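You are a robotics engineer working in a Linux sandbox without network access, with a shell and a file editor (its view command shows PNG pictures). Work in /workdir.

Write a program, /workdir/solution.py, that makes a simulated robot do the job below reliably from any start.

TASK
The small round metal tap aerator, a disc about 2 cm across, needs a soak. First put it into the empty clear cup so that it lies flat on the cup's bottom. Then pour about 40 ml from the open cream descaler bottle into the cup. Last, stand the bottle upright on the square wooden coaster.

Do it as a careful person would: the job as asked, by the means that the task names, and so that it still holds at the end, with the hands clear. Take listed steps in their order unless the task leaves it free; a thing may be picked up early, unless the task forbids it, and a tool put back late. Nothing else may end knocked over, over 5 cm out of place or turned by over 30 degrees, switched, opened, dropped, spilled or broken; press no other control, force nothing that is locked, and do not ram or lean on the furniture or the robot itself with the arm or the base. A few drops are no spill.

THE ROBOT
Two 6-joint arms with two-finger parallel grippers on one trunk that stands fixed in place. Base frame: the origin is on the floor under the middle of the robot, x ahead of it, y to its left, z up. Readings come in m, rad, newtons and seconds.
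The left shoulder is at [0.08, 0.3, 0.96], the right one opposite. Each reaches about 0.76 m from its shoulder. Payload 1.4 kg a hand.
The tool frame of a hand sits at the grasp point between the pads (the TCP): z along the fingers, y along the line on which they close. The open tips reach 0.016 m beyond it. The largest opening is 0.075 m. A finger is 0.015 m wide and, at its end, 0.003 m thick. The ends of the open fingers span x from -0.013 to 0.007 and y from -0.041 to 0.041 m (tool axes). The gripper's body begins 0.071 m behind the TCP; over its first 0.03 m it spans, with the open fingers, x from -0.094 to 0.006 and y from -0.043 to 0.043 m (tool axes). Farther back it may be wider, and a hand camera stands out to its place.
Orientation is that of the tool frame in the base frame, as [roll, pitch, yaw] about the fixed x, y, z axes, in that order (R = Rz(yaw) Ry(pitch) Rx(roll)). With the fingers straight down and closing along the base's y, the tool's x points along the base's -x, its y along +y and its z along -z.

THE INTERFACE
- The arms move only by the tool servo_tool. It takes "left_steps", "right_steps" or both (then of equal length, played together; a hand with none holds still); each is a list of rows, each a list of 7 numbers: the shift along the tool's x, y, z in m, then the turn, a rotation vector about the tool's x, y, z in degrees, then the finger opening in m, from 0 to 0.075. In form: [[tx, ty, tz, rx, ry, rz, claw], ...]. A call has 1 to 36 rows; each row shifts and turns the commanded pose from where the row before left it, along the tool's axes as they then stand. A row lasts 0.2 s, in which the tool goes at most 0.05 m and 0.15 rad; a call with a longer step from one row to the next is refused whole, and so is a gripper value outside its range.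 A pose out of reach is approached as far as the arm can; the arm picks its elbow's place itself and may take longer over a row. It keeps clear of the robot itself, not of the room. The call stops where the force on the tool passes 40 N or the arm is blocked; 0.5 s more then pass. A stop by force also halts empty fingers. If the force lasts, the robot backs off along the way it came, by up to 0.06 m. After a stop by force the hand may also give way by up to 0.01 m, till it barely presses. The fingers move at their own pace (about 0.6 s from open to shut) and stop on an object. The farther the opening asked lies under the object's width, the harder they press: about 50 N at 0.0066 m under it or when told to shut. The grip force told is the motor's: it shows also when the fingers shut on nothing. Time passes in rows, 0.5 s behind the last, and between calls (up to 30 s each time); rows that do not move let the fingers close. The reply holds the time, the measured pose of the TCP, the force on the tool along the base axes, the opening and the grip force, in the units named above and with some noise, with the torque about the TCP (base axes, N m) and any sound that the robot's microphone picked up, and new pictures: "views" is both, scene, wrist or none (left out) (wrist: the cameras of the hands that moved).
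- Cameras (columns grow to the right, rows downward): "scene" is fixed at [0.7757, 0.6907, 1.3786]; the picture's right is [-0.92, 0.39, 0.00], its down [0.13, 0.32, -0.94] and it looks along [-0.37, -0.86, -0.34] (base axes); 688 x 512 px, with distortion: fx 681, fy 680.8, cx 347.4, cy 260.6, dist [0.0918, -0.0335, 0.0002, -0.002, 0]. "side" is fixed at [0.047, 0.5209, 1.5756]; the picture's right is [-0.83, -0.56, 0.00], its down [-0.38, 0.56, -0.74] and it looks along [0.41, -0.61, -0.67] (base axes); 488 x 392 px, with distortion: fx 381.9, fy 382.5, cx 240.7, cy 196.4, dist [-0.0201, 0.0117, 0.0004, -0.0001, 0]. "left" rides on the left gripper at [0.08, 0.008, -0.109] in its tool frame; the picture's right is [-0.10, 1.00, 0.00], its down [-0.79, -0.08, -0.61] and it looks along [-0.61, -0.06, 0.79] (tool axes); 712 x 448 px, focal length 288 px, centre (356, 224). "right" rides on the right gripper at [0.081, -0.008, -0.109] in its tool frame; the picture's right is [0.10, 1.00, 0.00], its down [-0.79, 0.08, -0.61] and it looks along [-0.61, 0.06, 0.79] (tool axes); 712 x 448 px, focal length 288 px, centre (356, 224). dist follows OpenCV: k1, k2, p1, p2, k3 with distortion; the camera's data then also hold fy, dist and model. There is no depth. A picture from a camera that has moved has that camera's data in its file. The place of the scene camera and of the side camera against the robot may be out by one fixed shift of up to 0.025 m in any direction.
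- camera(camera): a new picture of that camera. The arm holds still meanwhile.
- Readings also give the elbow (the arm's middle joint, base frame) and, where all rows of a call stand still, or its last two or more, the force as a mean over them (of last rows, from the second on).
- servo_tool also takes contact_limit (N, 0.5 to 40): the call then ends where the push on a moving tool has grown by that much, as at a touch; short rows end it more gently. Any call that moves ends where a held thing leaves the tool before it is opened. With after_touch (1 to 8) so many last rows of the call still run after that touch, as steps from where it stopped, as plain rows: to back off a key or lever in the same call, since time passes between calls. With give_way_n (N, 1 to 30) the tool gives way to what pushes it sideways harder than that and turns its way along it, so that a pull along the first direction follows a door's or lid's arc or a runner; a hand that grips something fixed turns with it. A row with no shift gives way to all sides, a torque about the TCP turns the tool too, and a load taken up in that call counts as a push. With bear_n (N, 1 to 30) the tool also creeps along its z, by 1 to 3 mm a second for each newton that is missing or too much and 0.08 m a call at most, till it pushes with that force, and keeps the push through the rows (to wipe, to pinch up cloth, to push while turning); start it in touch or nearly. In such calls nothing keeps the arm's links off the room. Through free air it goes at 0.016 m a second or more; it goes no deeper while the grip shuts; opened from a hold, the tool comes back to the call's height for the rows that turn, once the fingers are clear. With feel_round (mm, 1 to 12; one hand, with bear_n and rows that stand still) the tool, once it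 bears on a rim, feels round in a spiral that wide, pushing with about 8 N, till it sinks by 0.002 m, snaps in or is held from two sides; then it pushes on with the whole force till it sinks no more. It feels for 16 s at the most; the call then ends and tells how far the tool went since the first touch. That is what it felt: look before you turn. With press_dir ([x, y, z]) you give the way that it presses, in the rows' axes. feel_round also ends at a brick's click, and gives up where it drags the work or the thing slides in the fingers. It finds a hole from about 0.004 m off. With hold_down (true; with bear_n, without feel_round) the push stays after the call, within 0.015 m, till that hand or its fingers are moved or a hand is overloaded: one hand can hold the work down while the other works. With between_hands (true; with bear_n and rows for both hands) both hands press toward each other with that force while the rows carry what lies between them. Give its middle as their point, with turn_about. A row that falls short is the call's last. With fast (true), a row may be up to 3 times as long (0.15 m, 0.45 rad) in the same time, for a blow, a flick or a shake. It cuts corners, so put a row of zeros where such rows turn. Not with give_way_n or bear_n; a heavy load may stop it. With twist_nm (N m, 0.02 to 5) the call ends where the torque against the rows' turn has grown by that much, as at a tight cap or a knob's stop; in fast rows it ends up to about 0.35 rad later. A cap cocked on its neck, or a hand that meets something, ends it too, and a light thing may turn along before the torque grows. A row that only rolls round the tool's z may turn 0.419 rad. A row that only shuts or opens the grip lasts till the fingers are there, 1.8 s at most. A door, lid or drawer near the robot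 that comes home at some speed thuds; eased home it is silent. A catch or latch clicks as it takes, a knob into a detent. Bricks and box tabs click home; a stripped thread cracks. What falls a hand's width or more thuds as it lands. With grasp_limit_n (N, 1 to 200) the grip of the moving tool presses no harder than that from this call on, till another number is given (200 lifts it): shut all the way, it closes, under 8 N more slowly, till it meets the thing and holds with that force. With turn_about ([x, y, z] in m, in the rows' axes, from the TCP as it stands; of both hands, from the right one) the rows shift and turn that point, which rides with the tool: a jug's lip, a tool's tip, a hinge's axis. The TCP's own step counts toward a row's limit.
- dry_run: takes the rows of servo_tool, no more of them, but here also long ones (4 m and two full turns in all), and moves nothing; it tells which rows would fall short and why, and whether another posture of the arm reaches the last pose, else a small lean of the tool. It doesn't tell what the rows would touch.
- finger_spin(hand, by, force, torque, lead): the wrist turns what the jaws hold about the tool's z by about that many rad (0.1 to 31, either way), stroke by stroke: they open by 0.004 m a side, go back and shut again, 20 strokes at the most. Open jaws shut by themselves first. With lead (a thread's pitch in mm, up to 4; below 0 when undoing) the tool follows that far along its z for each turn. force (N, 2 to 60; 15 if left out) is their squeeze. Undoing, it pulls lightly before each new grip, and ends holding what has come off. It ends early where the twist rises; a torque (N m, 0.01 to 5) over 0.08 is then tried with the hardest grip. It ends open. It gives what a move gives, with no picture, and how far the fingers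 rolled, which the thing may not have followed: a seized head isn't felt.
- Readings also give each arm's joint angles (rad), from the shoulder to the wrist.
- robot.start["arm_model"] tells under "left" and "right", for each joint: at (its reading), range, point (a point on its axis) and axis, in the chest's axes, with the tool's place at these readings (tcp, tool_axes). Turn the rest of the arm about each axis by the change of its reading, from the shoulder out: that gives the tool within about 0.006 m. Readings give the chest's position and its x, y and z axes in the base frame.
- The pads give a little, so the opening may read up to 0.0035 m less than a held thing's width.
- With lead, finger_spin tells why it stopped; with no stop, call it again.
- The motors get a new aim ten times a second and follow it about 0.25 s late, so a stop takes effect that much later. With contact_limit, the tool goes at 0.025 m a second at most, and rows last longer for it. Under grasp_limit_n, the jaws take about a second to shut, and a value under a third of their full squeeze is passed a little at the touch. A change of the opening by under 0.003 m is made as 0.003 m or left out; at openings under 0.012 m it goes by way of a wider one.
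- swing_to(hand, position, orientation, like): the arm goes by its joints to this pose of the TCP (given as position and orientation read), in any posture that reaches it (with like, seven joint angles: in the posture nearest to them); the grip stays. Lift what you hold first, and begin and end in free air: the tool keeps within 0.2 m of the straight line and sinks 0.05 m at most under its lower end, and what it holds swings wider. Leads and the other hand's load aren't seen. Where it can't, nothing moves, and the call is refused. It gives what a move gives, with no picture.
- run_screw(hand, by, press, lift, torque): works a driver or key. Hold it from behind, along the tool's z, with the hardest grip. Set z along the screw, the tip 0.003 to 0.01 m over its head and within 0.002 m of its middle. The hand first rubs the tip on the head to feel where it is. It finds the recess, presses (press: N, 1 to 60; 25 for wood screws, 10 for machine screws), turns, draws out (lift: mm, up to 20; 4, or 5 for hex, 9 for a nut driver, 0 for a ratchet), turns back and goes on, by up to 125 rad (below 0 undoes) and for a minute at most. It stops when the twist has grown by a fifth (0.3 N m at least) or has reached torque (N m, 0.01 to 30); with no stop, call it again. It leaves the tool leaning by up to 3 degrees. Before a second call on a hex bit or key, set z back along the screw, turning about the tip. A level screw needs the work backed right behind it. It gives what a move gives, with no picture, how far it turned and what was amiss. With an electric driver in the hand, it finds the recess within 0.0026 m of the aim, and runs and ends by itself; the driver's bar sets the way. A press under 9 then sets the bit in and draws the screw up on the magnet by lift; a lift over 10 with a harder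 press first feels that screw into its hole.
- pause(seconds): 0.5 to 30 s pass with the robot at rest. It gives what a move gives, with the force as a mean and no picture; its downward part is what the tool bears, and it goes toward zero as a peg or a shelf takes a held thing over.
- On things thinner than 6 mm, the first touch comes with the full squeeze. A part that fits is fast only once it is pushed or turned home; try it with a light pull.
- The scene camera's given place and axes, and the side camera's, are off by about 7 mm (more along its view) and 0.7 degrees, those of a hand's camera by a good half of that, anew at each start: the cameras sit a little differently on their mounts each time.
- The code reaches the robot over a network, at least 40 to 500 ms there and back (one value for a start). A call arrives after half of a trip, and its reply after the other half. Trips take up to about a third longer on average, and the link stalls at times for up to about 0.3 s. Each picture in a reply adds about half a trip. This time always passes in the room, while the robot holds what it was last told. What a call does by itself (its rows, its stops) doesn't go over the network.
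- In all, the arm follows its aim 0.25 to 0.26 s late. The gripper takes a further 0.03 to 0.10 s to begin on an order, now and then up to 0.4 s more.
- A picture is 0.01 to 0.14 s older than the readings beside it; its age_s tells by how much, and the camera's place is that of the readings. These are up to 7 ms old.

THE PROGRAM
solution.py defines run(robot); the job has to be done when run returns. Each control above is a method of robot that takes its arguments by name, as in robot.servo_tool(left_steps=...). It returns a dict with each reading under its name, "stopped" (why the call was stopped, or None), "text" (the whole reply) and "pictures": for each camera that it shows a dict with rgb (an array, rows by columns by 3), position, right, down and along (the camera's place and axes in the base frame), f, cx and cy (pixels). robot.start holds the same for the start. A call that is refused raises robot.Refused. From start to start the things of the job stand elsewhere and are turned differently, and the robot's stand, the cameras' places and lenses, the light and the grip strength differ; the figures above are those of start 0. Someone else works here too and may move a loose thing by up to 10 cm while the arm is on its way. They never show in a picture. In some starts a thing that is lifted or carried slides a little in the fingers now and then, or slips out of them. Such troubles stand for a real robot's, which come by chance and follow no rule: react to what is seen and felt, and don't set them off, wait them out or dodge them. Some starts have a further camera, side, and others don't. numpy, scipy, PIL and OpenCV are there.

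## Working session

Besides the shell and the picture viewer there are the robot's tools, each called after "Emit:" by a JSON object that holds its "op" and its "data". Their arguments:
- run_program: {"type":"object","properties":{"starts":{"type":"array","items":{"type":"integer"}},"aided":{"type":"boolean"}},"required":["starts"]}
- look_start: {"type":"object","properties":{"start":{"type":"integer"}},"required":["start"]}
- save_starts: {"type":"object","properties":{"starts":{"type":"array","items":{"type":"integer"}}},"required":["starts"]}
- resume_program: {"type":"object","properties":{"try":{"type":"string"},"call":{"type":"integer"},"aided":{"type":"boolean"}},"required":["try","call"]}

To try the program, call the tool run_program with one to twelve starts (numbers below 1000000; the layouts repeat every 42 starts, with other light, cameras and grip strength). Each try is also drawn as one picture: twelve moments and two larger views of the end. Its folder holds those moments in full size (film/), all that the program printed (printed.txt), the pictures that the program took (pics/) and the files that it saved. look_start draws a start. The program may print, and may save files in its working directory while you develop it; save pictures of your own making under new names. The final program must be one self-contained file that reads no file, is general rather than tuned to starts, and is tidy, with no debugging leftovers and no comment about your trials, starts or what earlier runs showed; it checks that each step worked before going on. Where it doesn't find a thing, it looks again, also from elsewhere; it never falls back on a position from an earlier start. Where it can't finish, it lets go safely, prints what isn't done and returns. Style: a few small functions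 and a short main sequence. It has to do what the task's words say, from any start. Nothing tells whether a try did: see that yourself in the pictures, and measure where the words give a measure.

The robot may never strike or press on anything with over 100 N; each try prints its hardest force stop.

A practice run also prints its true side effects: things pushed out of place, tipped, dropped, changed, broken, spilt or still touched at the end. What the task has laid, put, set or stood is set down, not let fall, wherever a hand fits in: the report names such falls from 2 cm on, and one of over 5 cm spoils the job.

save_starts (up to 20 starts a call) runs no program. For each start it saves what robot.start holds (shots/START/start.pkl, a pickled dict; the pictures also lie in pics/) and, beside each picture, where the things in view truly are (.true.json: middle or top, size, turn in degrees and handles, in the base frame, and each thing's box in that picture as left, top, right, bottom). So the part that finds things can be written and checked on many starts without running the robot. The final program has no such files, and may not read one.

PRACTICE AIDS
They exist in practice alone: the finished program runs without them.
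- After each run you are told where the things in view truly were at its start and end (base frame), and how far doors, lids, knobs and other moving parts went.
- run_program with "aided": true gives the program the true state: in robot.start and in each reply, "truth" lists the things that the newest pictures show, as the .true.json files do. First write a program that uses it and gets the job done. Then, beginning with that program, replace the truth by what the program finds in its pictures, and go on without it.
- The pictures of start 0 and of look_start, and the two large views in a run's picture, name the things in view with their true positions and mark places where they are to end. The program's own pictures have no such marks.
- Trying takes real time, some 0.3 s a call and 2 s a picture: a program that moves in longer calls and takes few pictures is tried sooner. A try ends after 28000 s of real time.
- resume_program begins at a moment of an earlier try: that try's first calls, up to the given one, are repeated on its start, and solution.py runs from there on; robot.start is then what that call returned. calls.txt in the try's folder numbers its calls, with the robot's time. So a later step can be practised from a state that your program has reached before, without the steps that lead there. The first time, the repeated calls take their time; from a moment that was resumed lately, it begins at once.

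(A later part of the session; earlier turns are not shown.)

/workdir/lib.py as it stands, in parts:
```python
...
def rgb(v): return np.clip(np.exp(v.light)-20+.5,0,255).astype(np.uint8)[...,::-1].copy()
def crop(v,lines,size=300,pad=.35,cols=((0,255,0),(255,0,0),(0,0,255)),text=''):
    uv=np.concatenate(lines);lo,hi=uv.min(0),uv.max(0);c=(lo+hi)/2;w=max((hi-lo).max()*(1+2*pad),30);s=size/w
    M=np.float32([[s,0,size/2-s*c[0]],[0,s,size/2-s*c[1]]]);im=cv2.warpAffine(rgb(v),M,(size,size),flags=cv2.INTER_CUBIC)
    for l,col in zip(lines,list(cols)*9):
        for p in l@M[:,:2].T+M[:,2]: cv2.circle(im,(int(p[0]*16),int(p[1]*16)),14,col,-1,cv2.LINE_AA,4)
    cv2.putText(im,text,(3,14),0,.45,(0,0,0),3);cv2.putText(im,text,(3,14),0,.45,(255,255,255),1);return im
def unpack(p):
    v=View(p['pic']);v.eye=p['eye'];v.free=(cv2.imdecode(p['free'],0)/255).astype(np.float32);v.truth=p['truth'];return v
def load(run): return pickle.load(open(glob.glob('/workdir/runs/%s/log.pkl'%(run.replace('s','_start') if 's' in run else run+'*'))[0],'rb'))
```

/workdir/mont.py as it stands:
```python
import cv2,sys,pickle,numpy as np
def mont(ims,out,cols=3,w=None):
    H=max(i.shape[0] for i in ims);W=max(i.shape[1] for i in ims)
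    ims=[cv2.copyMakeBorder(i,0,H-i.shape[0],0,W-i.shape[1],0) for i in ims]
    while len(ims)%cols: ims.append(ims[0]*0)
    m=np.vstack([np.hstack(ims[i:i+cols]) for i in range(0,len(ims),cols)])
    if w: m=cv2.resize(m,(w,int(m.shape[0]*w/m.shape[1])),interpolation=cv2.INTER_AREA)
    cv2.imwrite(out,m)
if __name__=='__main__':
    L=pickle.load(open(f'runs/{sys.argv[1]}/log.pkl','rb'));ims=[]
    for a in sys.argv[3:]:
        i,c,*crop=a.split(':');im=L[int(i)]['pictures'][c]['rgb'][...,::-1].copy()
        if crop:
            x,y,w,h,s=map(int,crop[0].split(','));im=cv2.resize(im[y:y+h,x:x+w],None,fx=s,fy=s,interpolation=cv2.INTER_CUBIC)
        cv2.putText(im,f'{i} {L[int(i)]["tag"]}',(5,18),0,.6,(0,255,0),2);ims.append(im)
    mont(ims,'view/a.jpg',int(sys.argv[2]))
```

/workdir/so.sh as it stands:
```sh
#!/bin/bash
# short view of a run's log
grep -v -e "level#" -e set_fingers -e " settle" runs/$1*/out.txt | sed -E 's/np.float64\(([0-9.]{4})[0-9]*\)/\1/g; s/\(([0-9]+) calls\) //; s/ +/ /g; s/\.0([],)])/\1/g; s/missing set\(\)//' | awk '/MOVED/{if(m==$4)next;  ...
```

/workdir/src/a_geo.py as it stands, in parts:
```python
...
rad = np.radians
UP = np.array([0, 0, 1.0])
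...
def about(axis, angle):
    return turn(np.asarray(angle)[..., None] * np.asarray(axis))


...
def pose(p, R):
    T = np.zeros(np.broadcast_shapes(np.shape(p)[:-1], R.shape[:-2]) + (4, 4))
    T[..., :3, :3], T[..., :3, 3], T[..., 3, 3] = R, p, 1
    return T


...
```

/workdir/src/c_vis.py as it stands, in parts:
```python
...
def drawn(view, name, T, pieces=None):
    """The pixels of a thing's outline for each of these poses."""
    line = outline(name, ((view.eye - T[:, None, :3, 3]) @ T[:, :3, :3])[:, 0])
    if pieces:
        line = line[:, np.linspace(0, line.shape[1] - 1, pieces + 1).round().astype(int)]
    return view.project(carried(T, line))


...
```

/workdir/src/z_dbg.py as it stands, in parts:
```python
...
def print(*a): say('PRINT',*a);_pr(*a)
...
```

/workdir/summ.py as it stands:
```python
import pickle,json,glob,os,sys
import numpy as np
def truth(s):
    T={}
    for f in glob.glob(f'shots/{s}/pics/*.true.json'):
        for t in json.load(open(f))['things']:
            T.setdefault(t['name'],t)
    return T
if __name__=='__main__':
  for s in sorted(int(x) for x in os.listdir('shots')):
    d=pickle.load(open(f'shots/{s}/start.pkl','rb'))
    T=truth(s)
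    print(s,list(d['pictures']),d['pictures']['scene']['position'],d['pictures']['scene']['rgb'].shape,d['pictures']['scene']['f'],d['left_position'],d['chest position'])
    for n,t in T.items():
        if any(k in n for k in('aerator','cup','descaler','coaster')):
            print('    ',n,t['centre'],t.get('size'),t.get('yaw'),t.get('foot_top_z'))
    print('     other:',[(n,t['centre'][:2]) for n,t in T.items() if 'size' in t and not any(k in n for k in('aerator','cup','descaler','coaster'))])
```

View /workdir/view/a.jpg

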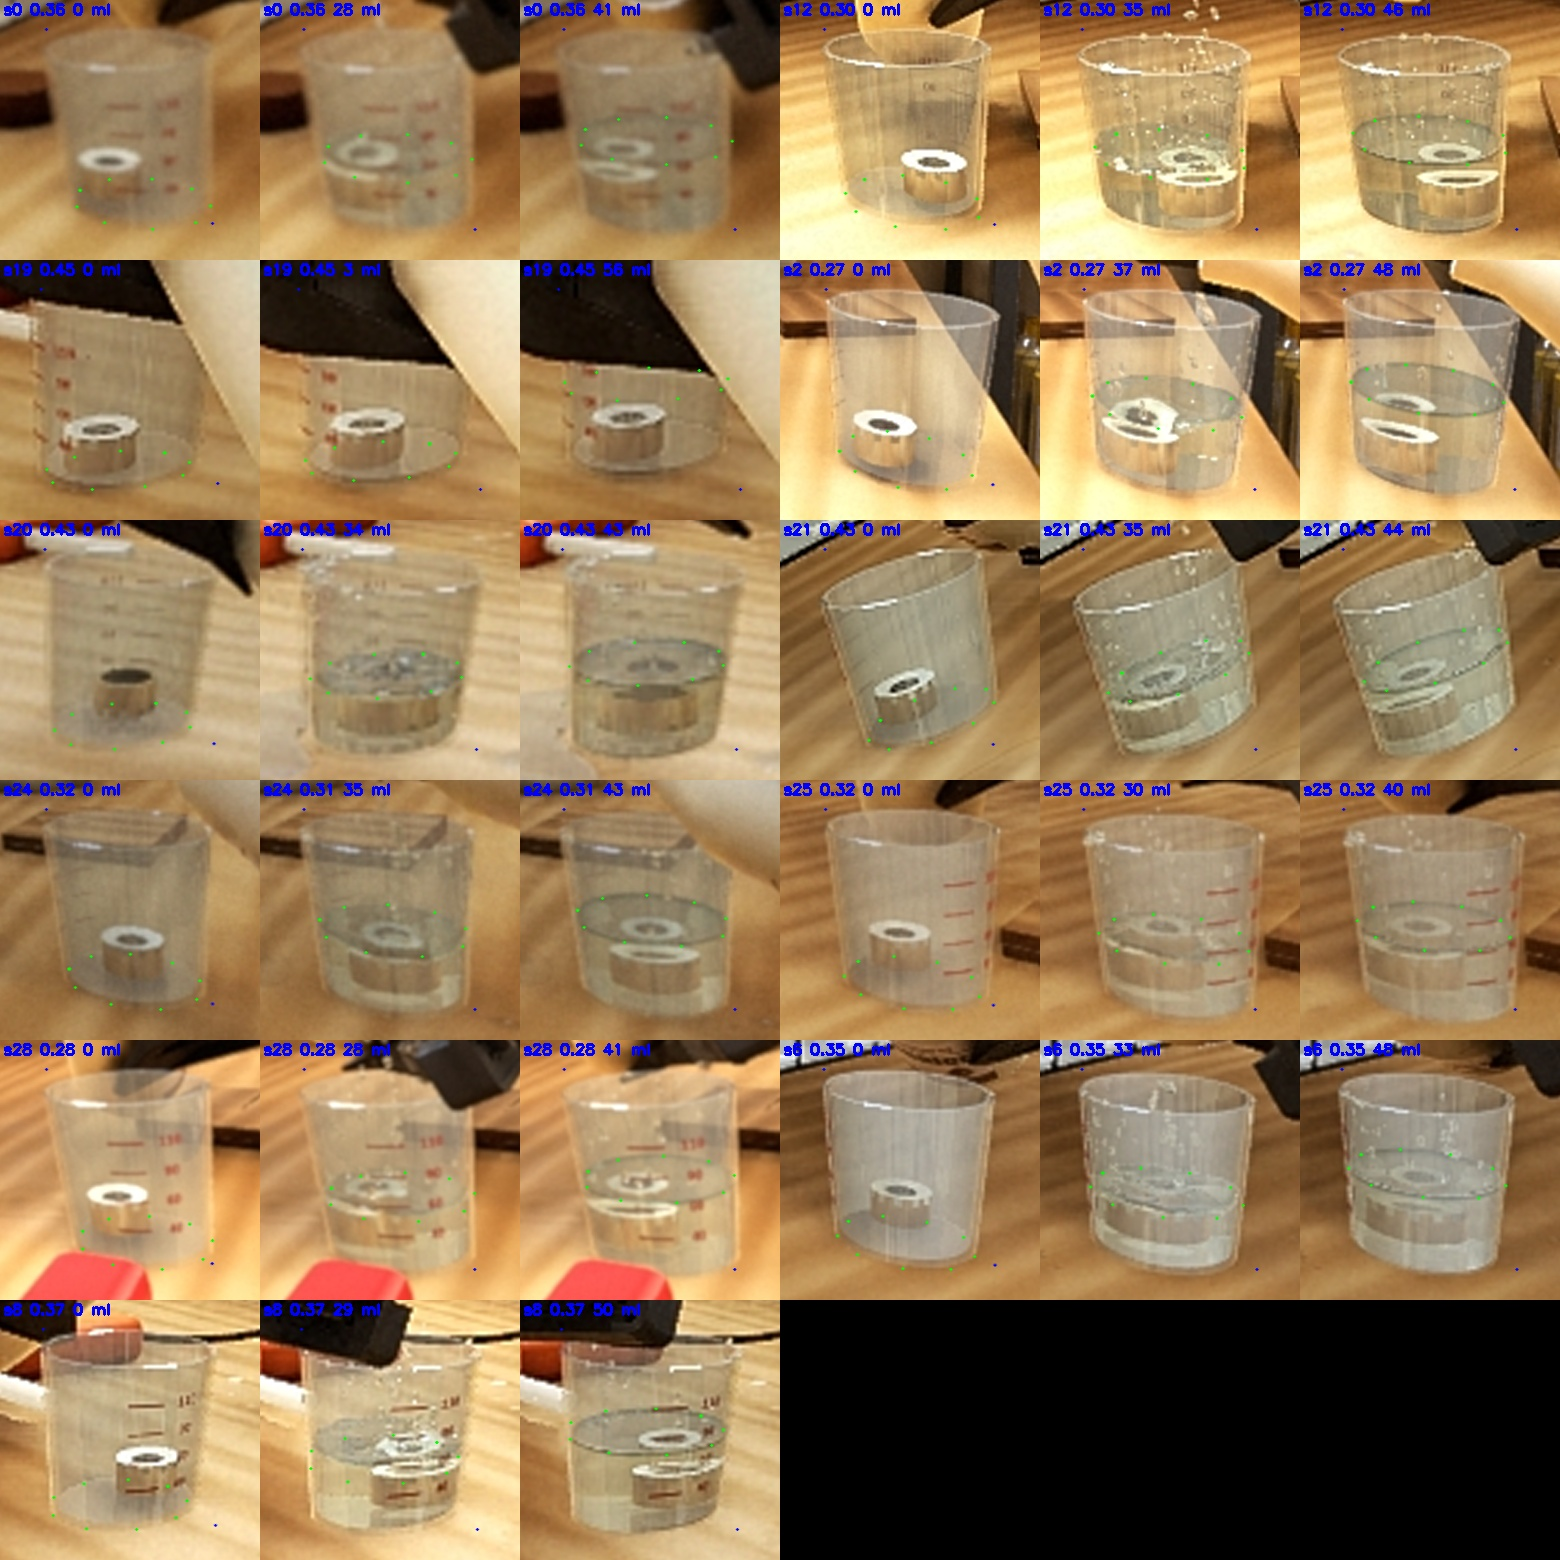

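```bash
cd /workdir; ls runs | head -40 | tr '\n' ' '; ls runs/045_start2; grep -l -i -E "spil" runs/*/*.txt | head; for f in exp*.py; do echo "== $f"; head -c 420 $f; echo; done; python3 - <<'E'
from summ import truth
T=truth(0);print(T['dosing cup']);print(T['descaler bottle'])
E
```

```text
003_start0 004_start0 005_start0 006_start0 007_start11 007_start20 008_start0 009_start0 010_start16 011_start0 012_start1 013_start1 013_start11 013_start13 013_start2 013_start3 013_start4 014_start11 014_start16 014_start2 014_start4 014_start5 014_start8 015_start4 015_start8 016_start4 016_start8 017_start4 018_start4 019_start0 019_start10 019_start11 019_start12 019_start2 019_start6 019_start7 019_start9 020_start12 021_start12 022_start12 calls.txt
film
film.png
log.pkl
out.txt
pics
printed.txt
solution.py
== exp1.py
def run(robot):
    log('start',robot.start)
    print(type(robot.start['truth']), [k for k in robot.start])
    L,R=Arm(robot,'left'),Arm(robot,'right')
    for A in (L,R):
        A.go(A.p+[-.02,0,.2],tag='up')
        for i in range(3): A.go(tag='hold')
        A.go(A.p+[0.003,0,0],tag='small')
        A.go(A.p+[0.003,0,0],tag='small')
        A.go(A.p+[0.003,0,0],tag='small')
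    print(A.last['text'])
    for A,s
== exp2.py
def run(robot):
  try:
    log('start',robot.start)
    L,R=Arm(robot,'left'),Arm(robot,'right')
    a=tp(robot.start,'aerator');c=tp(robot.start,'dosing');b=tp(robot.start,'descaler')
    for A in (L,R):
        A.go(A.p+[-.02,0,.12],tag='up')
    A=R
    Ra=aim(A.yaw(a),rad(25))
    A.to(a+[-.05,-.05,.12],Ra,tag='over',views='wrist')
    A.go(a+[0,0,.06],Ra,tag='over',views='wrist',g=.045)
    A.go(a+[0,0,.035],Ra,
== exp3.py
def run(robot):
  try:
    log('start',robot.start)
    L,R=Arm(robot,'left',MODEL),Arm(robot,'right',MODEL);R.g=0
    c=np.array([.605,.038,.9])
    y=L.yaw(c);d=np.array([np.cos(y),np.sin(y),0])
    L.to(c+[-.03,.17,.13],aim(rad(-25),rad(45)),tag='obs',views='both')
    r=R.last=L.last
    r=R.go(R.p+[0,0,.03],tag='up',views='wrist')
    b=tp(r,'descaler');ob=R.R.T@(b-R.p)
    Rg=aim(0,rad(60)) # bottle upright in 
== exp4.py
V1=[0.1,-.11,1.23,1.46,1.4,0];V2=[.88,.2,.96,1.46,2.3,-1.95];V3=[.1,.32,.45,1.34,1.0,1.78]
def run(robot):
  try:
    log('start',robot.start)
    L,R=Arm(robot,'left'),Arm(robot,'right')
    for A in (L,R):
        A.go([.27,A.p[1],1.0],tag='up',g=0)
        A.goq(V1,tag='V1',views='wrist')
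    cam(robot,'scene','scene')
    if 'side' in robot.start['pictures']: cam(robot,'side','side')
    for A in (L,R):
        A
== exp5.py
def run(robot):
  try:
    log('start',robot.start)
    L,R=Arm(robot,'left'),Arm(robot,'right')
    c=np.array([.605,.038,.9]);t=rad(66);A=R;R.g=0
    r=robot.start;ob=np.array([0.0148,0.0006,0.0072])
    L.to(pose(c+[-.05,.13,.10],aim(rad(-35),rad(45))),tag='obs',views='both')
    psi=rad(25)
    def pourposes(y,deg):
        phi=rad(deg);d=heading(y+(np.pi/2-psi));Q=turn(np.outer(phi,np.cross(UP,d)))
        h=np.
== exp6.py
def settle(A,T,n=7,tol=.0015,tag='',**kw):
    A.follow(T,tag=tag,**kw)
    for i in range(n):
        if np.linalg.norm(A.p-T[:3,3])<tol: break
        A.follow(A.fix(T),tag='  fix')
def run(robot):
  try:
    log('start',robot.start)
    L,R=Arm(robot,'left'),Arm(robot,'right')
    for A in(L,R): A.follow(pose([.27,.3*A.side,1.0],aim(0,0)),tag='up')
    R.to(pose([.4,-.3,1.08],aim(0,rad(45))),tag='out')
    p=np.ar
== exp7.py
def run(robot):
  try:
    log('start',robot.start)
    L,R=Arm(robot,'left'),Arm(robot,'right')
    c=np.array([.56,-.03,.9]);t=rad(66);A=R;R.g=0
    r=robot.start;ob=np.array([0.0148,0.0006,0.0072])
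    psi=rad(25)
    def pourposes(y,deg):
        phi=rad(deg);d=heading(y+(np.pi/2-psi));Q=turn(np.outer(phi,np.cross(UP,d)))
        h=np.interp(deg,[0,45,60,75,90],[.145,.085,.06,.045,.035])
        lip=c+np.outer(.0
{'name': 'dosing cup', 'centre': [0.607, 0.037, 0.93], 'size': [0.06, 0.057, 0.06], 'yaw': -147.0, 'tilt': 0, 'foot_top_z': [0.9, 0.96], 'box': [152, 178, 178, 210]}
{'name': 'descaler bottle', 'centre': [0.683, -0.151, 0.965], 'size': [0.06, 0.058, 0.13], 'yaw': 32.0, 'tilt': 0, 'foot_top_z': [0.9, 1.03], 'box': [178, 114, 201, 162]}
```

```bash
cd /workdir; ./so.sh 045_start16 200 | head -16; echo; ./so.sh 045_start20 170 | grep -n -A32 "take bottle" | tail -42 | cut -d- -f2-; grep settle runs/045_start20/out.txt | tail -8
```

```text
 7 12.5 camera_offset (array([-2.4, 1.9, -2. ]), 2.43)
 12 17.7 camera_offset (array([5.9, 1.1, 6.1]), 2.78)
 14 17.7 survey#0 {'bottle': (6, -4), 'cup': (7, -5), 'pad': (5, -18), 'pad end': (0.535, 0.153), 'sprayer': (-10, -4), 'cap': (0.805, -0.03), 'aerator': (6, 6), 'coaster': (-1, -1)} 
 14 17.7 front_edge 0.452
 14 17.7 plan_relay ('cup', array([ 0.507, -0.03 , 0.9 ]), 0.59, 1)
 16 54.8 travel left to [0.604 0.05 1.01 ] -14/48 err [-0.6 -0.8 11.3]
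 19 54.8 glance#1 {'cup': (2, 5), 'bottle': (6, 1), 'coaster': (-1, -1)} missing {'sprayer'}
 20 54.8 fit#2 cup 2.13 moved [-7. 1.9 8.3] lean [-2.3 -2.3] vs truth [-0. -3.1 14.3] tilt 0
 21 64.8 MOVED cup [0.698, 0.025, 0.93] [0.766, 0.051, 0.93] 0
 27 69.2 fit#3 cup 0.63 moved [0.5 4.3 0.7] lean [1.5 2.7] vs truth [-67.5 -24.8 15.1] tilt 0
 27 69.2 PRINT Taking a fresh look, since the cup is not where it was
 30 77.4 travel left to [0.3 0.33 1.14] -20/43 err [-0.7 -4.2 2. ]
 32 80.3 travel right to [ 0.3 -0.33 1.14] 20/43 err [-0.3 0.3 3.5]
 38 86.8 camera_offset (array([ 0.1, -0.5, 0.4]), 2.76)
 43 92.0 camera_offset (array([-0.2, 0.5, -1. ]), 3.27)
 45 92.0 survey#4 {'bottle': (1, -4), 'pad': (5, -18), 'pad end': (0.535, 0.153), 'sprayer': (-10, 1), 'cup': (9, -11), 'coaster': (-6, 4), 'cap': (5, -10), 'aerator': (1, 6)} 

156 282.9 travel right to [0.357 0.021 1.049] 0/48 err [-0.8 -2.1 5.7]
158 285.4 fit#31 cup 1.31 moved [-1.8 3.1 10.9] lean [-0.1 -0.5] vs truth [-4. 8.4 16.9] tilt 0
159 285.4 fit#32 mouth 1.71 moved [ 6. -20.4 -8. ] lean [ 9.5 47.8] 
159 285.4 lip_error [ 7.8 -15. -8.2]
248 332.9 travel right to [ 0.3 -0.33 1.14] 20/43 err [ 0. -0.5 4.7]
251 344.1 travel left to [0.531 0.061 1.035] -2/42 err [-3.6 -0.7 17.3]
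252 344.1 fit#76 coaster 2.33 moved [-2.9 0.6 -9.2] lean [-0.6 -2.7] vs truth [-2.9 21.6 -3.2] tilt 0
253 351.2 travel left to [ 0.628 -0.089 1.022] -34/71 err [-3.7 2.4 10.9]
256 351.2 glance#77 {'cup': (-4, 3), 'coaster': (5, -4)} missing {'sprayer'}
257 351.2 fit#78 bottle 2.35 moved [-1.9 2.3 0.6] lean [ 3.3 -2.3] vs truth [ 4. 0.6 -5.4] tilt 1
257 351.2 check_grip grip [66.8 -0.7 19. ] [ 0.3 -16.5]
276 377.8 touch_down left err [ 2.3 -1.7 -12.2] bias [ 3.5 -2. -6.8]
277 379.6 MOVED bottle [0.621, -0.089, 0.978] [0.625, -0.09, 0.977] 0
277 379.6 let_go {'aerator': ([0.59, 0.195, 0.91], 180, 19), 'cup': ([0.584, 0.192, 0.93], 0, 120), 'bottle': ([0.625, -0.09, 0.977], 0, 12)}
279 381.1 fit#79 bottle 2.25 moved [ 3.7 0.6 -4.4] lean [0.5 0.9] vs truth [ 8.5 -0.4 -10.6] tilt 0
280 385.9 travel left to [0.3 0.33 1.14] -20/43 err [-1.6 -1.3 3.6]
283 394.5 travel right to [ 0.572 -0.014 0.995] 11/48 err [-0.4 -2.2 10.1]
284 394.5 fit#80 bottle 2.61 moved [-11.5 7.9 -0.5] lean [-0.1 -2.1] vs truth [-3. 7.5 5.5] tilt 0
285 394.5 fit#81 coaster 2.03 moved [ 7.1 -20.6 0.1] lean [-2. -2.5] vs truth [-0.9 7.9 5.6] tilt 0
286 401.4 travel right to [ 0.3 -0.33 1.14] 20/43 err [ 0.9 -0.9 2.8]
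287 403.4 stands_on_coaster (np.False_, [[0.625, -0.09, 0.977], [0.63, -0.111, 0.906]])
287 403.4 prepare risk 0.76 side -1 take [ 0.62 -0.083 0.972] 21/62 put None
289 408.5 travel right to [ 0.547 -0.111 1.022] 21/48 err [-0.4 -1.4 8.5]
292 408.5 glance#82 {'bottle': (5, -25), 'cup': (-34, 13)} missing {'coaster', 'sprayer'}
293 408.5 fit#83 bottle 2.56 moved [ 2.6 -2.3 1.6] lean [ 0.4 -0.7] vs truth [-0.4 5.2 7.6] tilt 0
-
97:301 425.9 take bottle grip [57.5 0. 30.8]
302 432.4 travel right to [ 0.494 -0.146 1.022] -36/42 err [-2.6 -1.3 17.3]
303 432.4 fit#85 coaster 1.79 moved [ -1.6 -16. 7.6] lean [-0.5 -1.3] vs truth [-4.5 5.6 13.6] tilt 0
304 440.9 travel right to [ 0.628 -0.106 1.017] -26/59 err [-4.2 -0.1 18.2]
307 440.9 glance#86 {'coaster': (-20, 21), 'sprayer': (-273, 371)} missing {'cup'}
308 440.9 fit#87 bottle 2.12 moved [-0.8 -0.3 -0.6] lean [2.2 0. ] vs truth [-3.2 2.4 9.7] tilt 4
308 440.9 check_grip grip [58.3 -0.6 30.6] [ -0.1 -29.2]
317 463.3 touch_down right err [0.6 0.5 2.1] bias [ 1.8 -1.6 10.1]
318 465.0 let_go {'aerator': ([0.59, 0.195, 0.91], 180, 19), 'cup': ([0.584, 0.192, 0.93], 0, 120), 'bottle': ([0.625, -0.108, 0.977], 0, -34)}
320 467.4 fit#88 bottle 2.70 moved [-0.2 5.2 -1.3] lean [-1.5 -2.3] vs truth [-0.7 8.2 6.9] tilt 0
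321 471.8 travel right to [ 0.3 -0.33 1.14] 20/43 err [ 0.7 -0.9 4.5]
324 480.5 travel right to [ 0.527 -0.085 0.995] 53/48 err [-0.9 -3.6 7.8]
325 480.5 fit#89 bottle 2.58 moved [-1.7 -3.9 0.3] lean [ 0.8 -0.1] vs truth [-2.4 4.2 6.3] tilt 0
326 480.5 fit#90 coaster 2.94 moved [ 8.1 -0.7 -0.5] lean [-1. -1.9] vs truth [0.7 6.6 5.8] tilt 0
327 485.7 travel right to [ 0.3 -0.33 1.14] 20/43 err [ 2.4 -0.9 3. ]
328 487.7 stands_on_coaster (np.True_, [[0.625, -0.108, 0.977], [0.63, -0.111, 0.906]])
149 273.3 settle (2 calls) left err [-2.4  0.9  4.3] bias [ 3.1  0.8 19. ]
154 277.1 settle (2 calls) left err [-2.7  1.8  0.2] bias [ 5.6 -1.7 19.9]
161 287.6 settle (2 calls) left err [-2.8  0.8 -3.4] bias [ 3.  -0.4 16.4]
258 360.4 settle (1 calls) left err [-2.1  1.6  2. ] bias [ 0.   0.  20.1]
296 419.5 settle (2 calls) right err [-1.8 -0.  -0.1] bias [ 3.2 -0.1  1.8]
298 421.4 settle (1 calls) right err [0.9 0.3 3.9] bias [ 3.2 -0.1  1.8]
301 425.9 settle (2 calls) right err [ 0.9  0.2 -1.7] bias [ 3.8  0.6 21.2]
309 450.5 settle (1 calls) right err [-1.5  1.3  1.2] bias [ 0.   0.  21.2]
```

```bash
cd /workdir; ./so.sh 045_start20 170 | grep -A9 "take bottle" | sed -n '12,21p'; cat > t51.py <<'E'
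from lib import *
ims=[]
for run in sys.argv[1:]:
    L=load(run);k=[i for i,e in enumerate(L) if e.get('name')=='mouth'][-1];e=L[k];v=unpack(e['view']);c=L[k-1]
    ims.append(crop(v,[drawn(v,'mouth',e['T'][None])[0],drawn(v,'mouth',e['guess'][None])[0],drawn(v,'cup',c['T'][None])[0]],size=380,pad=.25,text='')[::-1,::-1].copy())
    cv2.putText(ims[-1],'%s %.2f'%(run,e['c']),(3,14),0,.5,(255,0,0),2)
mont(ims,'view/a.jpg',4)
E
python3 t51.py 045s20 045s19 045s2 045s8 045s21 045s0 045s25 045s6
```

```text
144 264.1 take bottle grip [66. 0. 24.8]
145 264.1 fit#28 bottle 2.00 moved [-4. 1.1 0.4] lean [ 4.7 -1.7] vs truth [ 2.7 2.2 -5.8] tilt 4
145 264.1 check_grip grip [67.3 -0.7 20.9] [ 0.8 -18.6]
145 264.1 plan_watched_pour 0.02 yaw 33 swing 50 watch 0.52 [0.357 0.021 1.049] 0/48
146 269.8 travel left to [0.572 0.107 1.016] 33/71 err [-3.4 1.3 17.6]
150 273.3 fit#29 bottle 1.67 moved [1.5 0.2 0.3] lean [ 5.7 26.3] vs truth [ -1. -27.6 10.7] tilt 31
150 273.3 check_grip grip [66.4 -1.5 21.9] [ 0.2 -18.8]
151 273.3 fit#30 cup 1.69 moved [ 1.7 -0.9 -4.2] lean [ 2.8 -2.4] vs truth [-2.2 5.4 1.8] tilt 0
156 282.9 travel right to [0.357 0.021 1.049] 0/48 err [-0.8 -2.1 5.7]
158 285.4 fit#31 cup 1.31 moved [-1.8 3.1 10.9] lean [-0.1 -0.5] vs truth [-4. 8.4 16.9] tilt 0
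```

View /workdir/view/a.jpg

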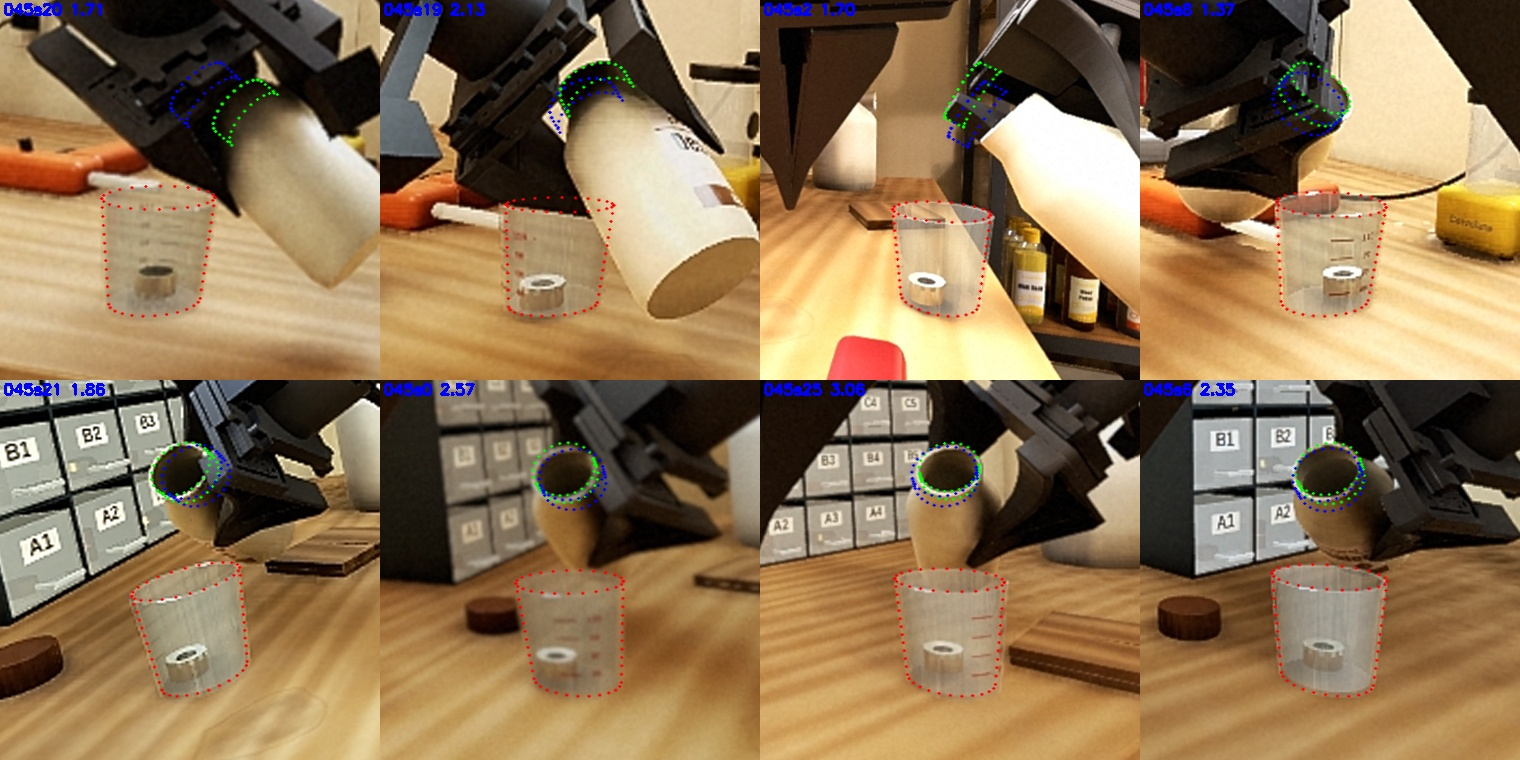

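```bash
cd /workdir; ./so.sh 045_start28 150 | grep -v -e camera_offset -e "to \[ *0.3 " -e "lean \[.*\] vs truth.*xx" | awk '/aerator_in/{print;next} /fit#.*aerator/{if(++k>1)next;print;next}{k=0;print}' | head -90
```

```text
 14 22.1 survey#0 {'pad': (-10, -10), 'pad end': (0.57, 0.258), 'bottle': (-1, 10), 'sprayer': (5, 19), 'coaster': (-4, 5), 'cap': (0.835, -0.01), 'cu
 14 22.1 front_edge 0.497
 14 22.1 plan_relay ('cup', array([0.552, 0.06 , 0.9 ]), 0.00, 1)
 16 55.4 travel left to [0.573 0.097 1.01 ] -15/48 err [-5.1 1.4 7.3]
 19 55.4 glance#1 {'cup': (-8, -25), 'sprayer': (0, -96), 'bottle': (-1, -25), 'coaster': (-4, -20)} 
 19 55.4 PRINT Taking a fresh look, since the sprayer has been moved
 37 92.1 survey#2 {'pad': (-10, -10), 'pad end': (0.57, 0.258), 'bottle': (-1, 10), 'sprayer': (5, 19), 'coaster': (-4, 5), 'aerator': (-6, 7), 'cap':
 37 92.1 front_edge 0.489
 37 92.1 plan_relay ('cup', array([0.552, 0.06 , 0.9 ]), 0.00, 1)
 39 127.2 travel left to [0.573 0.097 1.01 ] -15/48 err [-3.3 1.9 8.9]
 42 127.2 glance#3 {'sprayer': (0, -96), 'bottle': (-1, -25), 'coaster': (-4, -20), 'cup': (-3, -25)} 
 42 127.2 PRINT Taking a fresh look, since the sprayer has been moved
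 60 164.6 survey#4 {'pad': (-10, -10), 'pad end': (0.57, 0.258), 'bottle': (-1, 10), 'sprayer': (10, 14), 'aerator': (-6, 7), 'coaster': (-4, 5), 'cap
 60 164.6 front_edge 0.489
 60 164.6 plan_relay ('cup', array([0.552, 0.06 , 0.9 ]), 0.00, 1)
 62 200.7 travel left to [0.573 0.097 1.01 ] -15/48 err [-2.3 2.1 9.2]
 63 200.7 fit#5 cup 1.66 moved [-0.9 -3.9 -7.8] lean [ 1.2 -0.1] vs truth [-3.9 6.1 -1.8] tilt 0
 64 202.9 MOVED cup [0.653, 0.065, 0.93] [0.602, 0.082, 0.93] 0
 67 205.4 fit#6 cup 0.96 moved [-2. 0.3 -3. ] lean [ 3.1 -1. ] vs truth [ 45.1 -10.6 -4.8] tilt 0
 69 212.2 PRINT Taking a fresh look, since the fingers missed the cup
 87 240.7 survey#7 {'pad': (-10, -10), 'pad end': (0.57, 0.258), 'bottle': (-1, 10), 'sprayer': (15, 4), 'coaster': (-4, 5), 'cap': (-15, 25), 'cup': 
 87 240.7 front_edge 0.489
 87 240.7 plan_relay ('cup', array([0.552, 0.06 , 0.9 ]), np.float64(0), 1)
 89 272.1 travel left to [0.527 0.113 1.01 ] -24/48 err [-3.9 3.3 6.1]
 90 272.1 fit#8 cup 1.63 moved [ -0.6 6. -10.3] lean [1.6 0.3] vs truth [-3.6 5. -4.3] tilt 0
 97 280.4 fit#9 cup 1.60 moved [ 1.9 -2. 1.7] lean [1.2 2.5] vs truth [-1.7 2.9 -2.6] tilt 0
101 289.7 take cup grip [30. 0. 37.2]
102 293.1 travel left to [0.549 0.059 0.988] -20/42 err [-0.3 0.5 -1.5]
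114 309.4 touch_down left err [ 4.3 -2.4 -7.2] bias [ 1.3 -0.3 -4.8]
115 311.6 let_go {'aerator': ([0.611, 0.133, 0.906], 0, -35), 'cup': ([0.558, 0.052, 0.93], 0, -150), 'bottle': ([0.661, -0.2, 0.965], 0, -122)}
117 313.7 fit#10 cup 1.50 moved [-0.9 -0.5 -0.8] lean [ 0.8 -0. ] vs truth [-2. 4.8 -2. ] tilt 0
119 320.5 prepare risk 0.70 side 1 take [0.594 0.139 0.919] -31/32 put [0.556 0.057 0.952] -26/32
121 327.9 travel left to [0.562 0.159 0.978] -31/32 err [-3.3 0.8 8.2]
122 327.9 fit#11 aerator 3.30 moved [ 1.2 5.2 -3.6] lean [-0.2 0.5] vs truth [-9.8 7.2 2.4] tilt 0
135 350.7 touch_down left err [-0.2 -0.5 -6. ] bias [ 0.5 -0. -10.9]
136 350.7 fit#13 aerator 3.16 moved [ 2.3 -1. -1.7] lean [ 1.2 -0.2] vs truth [-5.6 4.4 -0.8] tilt 0
139 358.1 take aerator grip [ 2.4 0. 15.3]
140 363.0 travel left to [0.523 0.073 0.998] -26/32 err [-3.7 3.1 5.5]
141 363.0 fit#14 cup 1.47 moved [-6.2 3.6 -4.1] lean [ 0.9 -0.1] vs truth [-8.1 8.4 1.9] tilt 0
144 367.9 fit#15 cup 1.44 moved [ 1.3 -1.3 -0.4] lean [ 0.7 -0.7] vs truth [-6.8 7.1 1.5] tilt 0
148 377.7 MOVED aerator [0.565, 0.05, 0.943] [0.564, 0.05, 0.91] 0
148 377.7 let_go {'aerator': ([0.564, 0.05, 0.91], 0, -29), 'cup': ([0.556, 0.053, 0.93], 0, -151), 'bottle': ([0.661, -0.2, 0.965], 0, -122)}
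152 393.6 travel left to [0.454 0.071 0.983] -69/47 err [-3.8 0.1 4.9]
154 393.6 fit#16 cup 1.66 moved [ 0.2 3.6 -14.6] lean [ 2.6 -0.5] vs truth [-4.6 9.7 -8.6] tilt 0
154 393.6 fit#17 aerator 2.40 moved [ 7.1 -1. 0.3] lean [0.1 0.1] vs truth [-5.3 11.6 -8.3] tilt 0
154 393.6 aerator_in 2.40 upright 1.00 true tilt 0
156 401.9 prepare risk 0.00 side 1 take [0.55 0.064 0.946] -23/42 put None
158 407.6 travel left to [0.478 0.095 1.01 ] -23/48 err [-3.2 -0.2 5.9]
159 407.6 fit#24 cup 1.46 moved [ 3.6 -3.6 -10.1] lean [ 1.4 -0.3] vs truth [-1. 6.1 -4.1] tilt 0
163 412.2 fit#25 cup 1.53 moved [0.3 0.9 2.3] lean [1.4 0.1] vs truth [-0.7 7.1 -1.9] tilt 0
166 419.7 MOVED aerator [0.565, 0.051, 0.91] [0.551, 0.058, 0.925] 2
167 420.9 take cup grip [34.2 0. 37.2]
168 424.2 MOVED aerator [0.551, 0.058, 0.935] [0.607, 0.077, 0.957] 1
168 424.2 travel left to [0.6 0.084 0.991] -22/43 err [-3. 0.2 4.8]
169 426.3 MOVED aerator [0.607, 0.077, 0.957] [0.608, 0.076, 0.949] 1
181 443.4 touch_down left err [ 5.5 -2.3 -8.1] bias [ 3.9 1.5 -9.3]
182 445.6 let_go {'aerator': ([0.616, 0.074, 0.91], 0, -29), 'cup': ([0.608, 0.078, 0.93], 0, -150), 'bottle': ([0.661, -0.2, 0.965], 0, -122)}
184 447.5 fit#26 cup 1.68 moved [-0. 0.7 -1.2] lean [0.7 2.1] vs truth [-0.3 4. -3.3] tilt 0
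188 464.6 travel left to [0.515 0.115 0.983] -81/48 err [-1.8 2.8 6.4]
190 464.6 fit#27 cup 1.79 moved [ -7.5 2.4 -14.6] lean [ 3. -1.2] vs truth [-7.8 6.4 -8.6] tilt 0
190 464.6 fit#28 aerator 2.79 moved [ 7.3 -0.1 0.9] lean [ 0.7 -0.8] vs truth [-8.3 10.3 -7.8] tilt 0
190 464.6 aerator_in 2.79 upright 1.00 true tilt 0
192 473.1 prepare risk 0.35 side -1 take [ 0.658 -0.19 0.961] 2/66 put None
194 478.9 travel right to [ 0.58 -0.194 1.01 ] 2/48 err [-2.3 -0.7 9. ]
195 478.9 fit#35 bottle 2.72 moved [ 9.4 -3.5 13.1] lean [-4. -0.4] vs truth [ 8.4 6.5 19.1] tilt 0
199 484.2 fit#36 bottle 2.34 moved [-0.8 -7.5 4.1] lean [-3.2 0. ] vs truth [ 7.5 -1. 23.1] tilt 0
206 495.9 take bottle grip [53.1 0. 25.1]
207 495.9 fit#37 bottle 1.66 moved [-4.3 -1.4 -4.9] lean [-0.3 1.2] vs truth [-0. -4.8 21.5] tilt 3
207 495.9 check_grip grip [59.5 -1.2 23.5] [ 0.9 -26.8]
207 495.9 plan_watched_pour 0.57 yaw 42 swing 70 watch 0.40 [0.622 0.215 0.996] -47/48
208 503.6 travel right to [0.64 0.004 1.01 ] 42/63 err [-3.3 -5.4 16.3]
213 512.7 fit#38 bottle 2.04 moved [-1.4 -1.6 -2. ] lean [-8.8 26.8] vs truth [ 11.9 -24. 32.9] tilt 29
213 512.7 check_grip grip [62.3 -0.4 23.1] [ 0.9 -27.1]
214 512.7 fit#39 cup 1.62 moved [10.7 1. 13.2] lean [-3.5 -0.7] vs truth [ 3. 7.4 19.2] tilt 0
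222 539.1 travel left to [0.622 0.215 0.996] -47/48 err [-1.3 0.5 9.5]
224 542.0 fit#40 cup 2.25 moved [-4. -6.4 -8. ] lean [3.7 0. ] vs truth [-1.1 1. -2. ] tilt 0
225 542.0 fit#41 mouth 2.16 moved [ 4.9 -8.2 2.4] lean [-20.1 43.3] 
225 542.0 lip_error [2.2 0.6 2.7]
271 613.8 TEXT stopped in row 11 (right hand): the force on the tool passed its limit at 40 N (the readings are from after the stop); the commanded po
271 613.8 PRINT Taking a fresh look, since the right hand was held up: stopped in row 11 (right hand): the force on the tool passed its limit at 40 N 
276 630.5 travel right to [ 0.368 -0.261 1.066] 0/62 err [-3.9 0.2 13.7]
283 637.3 survey#63 {'sprayer': (15, -1), 'pad': (-10, -20), 'pad end': (0.57, 0.248), 'cup': (-8, 1), 'coaster': (-4, -5), 'cap': (-20, 15)} 
283 637.3 front_edge 0.49
284 652.3 travel right to [ 0.446 -0.126 1.022] -43/42 err [-2.7 -1.8 22.3]
285 652.3 fit#64 coaster 2.20 moved [ 0.4 12.2 0.6] lean [-0.6 -2.7] vs truth [-3.6 17.2 6.6] tilt 0
286 659.9 travel right to [ 0.593 -0.07 1.018] 23/62 err [-9. -2.3 16. ]
287 659.9 fit#65 bottle 1.54 moved [-0.9 -0. 2. ] lean [ 0.7 -0.2] vs truth [-0.3 0.7 21.1] tilt 3
287 659.9 check_grip grip [60.9 -0. 21.4] [ 0.5 -27.3]
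296 672.8 touch_down right err [ 5.5 2.5 13.6] bias [ 5.1 0.1 -22.3]
297 674.9 let_go {'aerator': ([0.616, 0.075, 0.91], 0, -29), 'cup': ([0.608, 0.079, 0.93], 0, -151), 'bottle': ([0.591, -0.069, 0.977], 0, -93)}
```

```bash
cd /workdir; for d in runs/045_*; do echo "$d" | cut -c10-; grep "survey#" $d/out.txt | tail -1 | grep -o "'coaster': ([^)]*)" | tr '\n' ' '; ./so.sh ${d#runs/} 400 | grep -B1 -A7 "fit#.* coaster" | grep -E "coaster [0-9]|bottle [0-9]|touch_down" | head -3 | sed -E 's/fit#[0-9]+//; s/^ ?[0-9]+ [0-9.]+//; s/tilt.*//' | tr '\n' '|'; echo; done | paste - - | cut -c1-300
```

```text
start0	'coaster': (-3.0, -1.0)   coaster 3.23 moved [ 3. 8.7 -3.9] lean [-1.8 -2.3] vs truth [0. 7.7 2.1] |  bottle 2.46 moved [-5.9 -0.2 1.3] lean [6. 1.7] vs truth [-9.7 -2.2 11.1] | touch_down right err [4. 0.9 0.6] bias [ 5.2 -0.9 -5.9]|
start12	'coaster': (3.0, -19.0)   coaster 3.07 moved [ -9.1 -2.4 -14. ] lean [2.2 0.9] vs truth [-2.1 -5.4 -8. ] |  bottle 2.61 moved [ 1.9 1. -2. ] lean [0.1 0.2] vs truth [ 6. -3.3 -6.8] | touch_down right err [ 3.9 1.5 -15. ] bias [ 3.7 2. -2.5]|
start16	'coaster': (-1.0, 4.0) 
start19	'coaster': (26.0, -23.0)   coaster 1.72 moved [ -4.2 -12.8 9.5] lean [ 0.3 -0.8] vs truth [ 21.8 -35.8 15.5] |  bottle 2.32 moved [-1.4 2.8 -3.3] lean [ 1.7 -0.4] vs truth [-1.4 -0.2 7. ] | touch_down right err [5.4 1.2 0.9] bias [ 3.3 -2.7 1.9]|
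start2	'coaster': (-6.0, -1.0) runs/045_start2/out.txt:231 432.0  coaster 2.63 moved [ -6.9 -10.8 -9.6] lean [2.3 0. ] vs truth [-7.9 -6.8 -3.6] |runs/045_start2/out.txt:236 439.4  bottle 2.40 moved [-0.6 -0.2 -1.8] lean [ 2.7 -0.1] vs truth [ 5.7 -2.8 -9.1] |runs/045_start2/out.txt:255 471.9 touch_
start20	'coaster': (0.0, 21.0)   coaster 2.33 moved [-2.9 0.6 -9.2] lean [-0.6 -2.7] vs truth [-2.9 21.6 -3.2] |  bottle 2.35 moved [-1.9 2.3 0.6] lean [ 3.3 -2.3] vs truth [ 4. 0.6 -5.4] | touch_down left err [ 2.3 -1.7 -12.2] bias [ 3.5 -2. -6.8]|
start21	'coaster': (16.0, -16.0)   coaster 2.85 moved [-30. 31.2 -9. ] lean [ 0. -1.4] vs truth [ 1. 0.2 -3. ] |  bottle 2.75 moved [ 0.9 0.2 -1. ] lean [1.7 0.3] vs truth [0.4 2.1 0.6] | touch_down right err [ 3.3 0.6 -7.3] bias [ 4.2 3.2 -4.3]|
start24	'coaster': (-4.0, -7.0)   coaster 2.39 moved [ 1.2 1.5 -11.1] lean [-0.2 -0.4] vs truth [ 1.2 -2.5 -5.1] |  bottle 1.56 moved [-0.8 0.6 -0.8] lean [ 3. -0.] vs truth [-2.7 -3.2 -2.3] | touch_down right err [ 2.9 1.1 -10.9] bias [ 5.6 1.1 -4.5]|
start25	'coaster': (-5.0, 6.0)   coaster 3.09 moved [ 4.8 -6.4 -0.3] lean [-0.3 -0.3] vs truth [-0.2 -0.4 5.7] |  bottle 2.08 moved [ 2.2 0.4 -1.6] lean [1.5 0.5] vs truth [ 0.6 -1. 2.2] | touch_down right err [ 2.6 1.2 -5. ] bias [5.5 3. 0.8]|
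start28	'coaster': (-4.0, -5.0)   coaster 2.20 moved [ 0.4 12.2 0.6] lean [-0.6 -2.7] vs truth [-3.6 17.2 6.6] |  bottle 1.54 moved [-0.9 -0. 2. ] lean [ 0.7 -0.2] vs truth [-0.3 0.7 21.1] | touch_down right err [ 5.5 2.5 13.6] bias [ 5.1 0.1 -22.3]|
start6	'coaster': (0.0, 0.0)   coaster 1.93 moved [-15.4 18.4 -5.3] lean [ 1.7 -1.5] vs truth [-15.4 18.4 0.7] |  bottle 2.82 moved [-0.3 -0.9 0.1] lean [2.8 1.7] vs truth [-4.9 -4.2 8.3] | touch_down right err [ 4.4 0.9 -0.7] bias [ 5.7 1.5 -1.4]|
start8	'coaster': (18.0, 16.0)   coaster 2.64 moved [-13.4 -15.5 -3.6] lean [-0.1 0.8] vs truth [-0.4 -4.5 2.4] |  bottle 1.35 moved [ 1.3 -2. 1.9] lean [ 1.8 -1.6] vs truth [-0.2 -3.5 7.7] | touch_down left err [ 1.8 -1.6 -0.2] bias [ 3.1 -2.1 -1.1]|
```

```bash
cd /workdir; sed -n '262,274p' runs/045_start28/calls.txt; grep -E "^2(6[5-9]|7[0-6])" runs/045_start28/out.txt | cut -c1-260; ls runs/045_start28/film; ./so.sh 045_start19 170 | grep -A12 "take cup" | tail -13
```

```text
262 593.1 s camera
263 595.3 s servo_tool
264 595.7 s camera
265 599.1 s servo_tool
266 599.5 s camera
267 600.2 s camera
268 603.1 s servo_tool
269 608.4 s servo_tool
270 610.7 s servo_tool
271 613.8 s servo_tool
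272 616.8 s servo_tool
273 618.5 s servo_tool
274 620.5 s servo_tool
266 599.1 level#61 25.5 mm 41.3 ml 71 [0.626, 0.014, 0.988]
267 599.1 level#62 25.5 mm 41.3 ml 71 [0.626, 0.014, 0.988]
269 608.4 travel (1 calls) left to [0.3  0.33 1.14] -20/43 err [0.1 0.9 2.5]
270 610.7 set_fingers (1 calls) left 0.075 -> 0.0750
271 613.8 TEXT stopped in row 11 (right hand): the force on the tool passed its limit at 40 N (the readings are from after the stop); the commanded pose is now the measured one
271 613.8 PRINT Taking a fresh look, since the right hand was held up: stopped in row 11 (right hand): the force on the tool passed its limit at 40 N (the readings are from after the stop); the commanded pose is now the measured one
273 618.5 travel (1 calls) left to [0.3  0.33 1.14] -20/43 err [-1.3  0.9  4.3]
274 620.5 set_fingers (1 calls) left 0.075 -> 0.0750
276 630.5 travel (2 calls) right to [ 0.368 -0.261  1.066] 0/62 err [-3.9  0.2 13.7]
00_0s.png
01_23s.png
02_72s.png
03_123s.png
04_155s.png
05_208s.png
06_268s.png
07_337s.png
08_421s.png
09_551s.png
10_673s.png
11_794s.png
 97 202.5 take cup grip [44.8 0. 26.3]
 98 207.5 MOVED aerator [0.541, 0.188, 0.929] [0.688, 0.195, 0.935] 2
 98 207.5 travel left to [0.712 0.191 0.992] -11/57 err [-0.6 0.9 3.2]
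101 207.5 glance#23 {'sprayer': (22, -9), 'coaster': (16, 2)} missing {'bottle'}
102 216.9 MOVED aerator [0.688, 0.195, 0.935] [0.688, 0.196, 0.912] 3
110 230.7 touch_down left err [ 2. 0.1 12.6] bias [-2.2 0.1 -2.4]
111 232.6 let_go {'aerator': ([0.694, 0.195, 0.91], 0, -128), 'cup': ([0.705, 0.196, 0.93], 0, -101), 'bottle': ([0.679, -0.005, 0.965], 0, -7)}
113 235.0 fit#24 cup 1.48 moved [-0.1 3.2 0.1] lean [ 2.5 -2.7] vs truth [ 7.6 -1.9 18.7] tilt 0
114 239.4 travel left to [0.3 0.33 1.14] -20/43 err [3.7 0. 2.9]
117 251.3 travel left to [0.625 0.149 0.983] -34/48 err [ 3. 1.9 12.2]
119 251.3 fit#25 cup 2.12 moved [-3. -5.7 15.6] lean [-5.1 -0.4] vs truth [ 4.6 -7.5 21.6] tilt 0
119 251.3 fit#26 aerator 2.56 moved [-10.6 -0.3 -1. ] lean [-5.7 0.9] vs truth [ 4.7 -6.9 20.6] tilt 0
119 251.3 fit#27 aerator 0.57 moved [ 4.1 -6. -0.3] lean [-6.6 56.9] vs truth [ 18.5 -18.6 32. ] tilt 0
```

```bash
cd /workdir; cat > t52.py <<'E'
from lib import *
ims=[]
for run in sys.argv[1:]:
    L=load(run);e=[e for e in L if e.get('name')=='coaster'][0];v=unpack(e['view']);t=v.truth['coaster']
    Tt=pose(np.r_[t['centre'][:2],.9],about(UP,rad(t['yaw'])));im=rgb(v);im[v.free<.5]//=2
    for T,c in((e['T'],(0,255,0)),(Tt,(0,0,255))):
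        for p in drawn(v,'coaster',T[None])[0]: cv2.circle(im,(int(p[0]),int(p[1])),2,c,-1)
    ims.append(cv2.putText(cv2.resize(im[::-1,::-1],None,fx=.7,fy=.7,interpolation=cv2.INTER_AREA),'%s %.2f'%(run,e['c']),(3,14),0,.5,(255,0,0),2))
mont(ims,'view/a.jpg',3)
E
python3 t52.py 045s19 045s20 045s28 045s6 045s2 045s21
```

```text
(no output)
```

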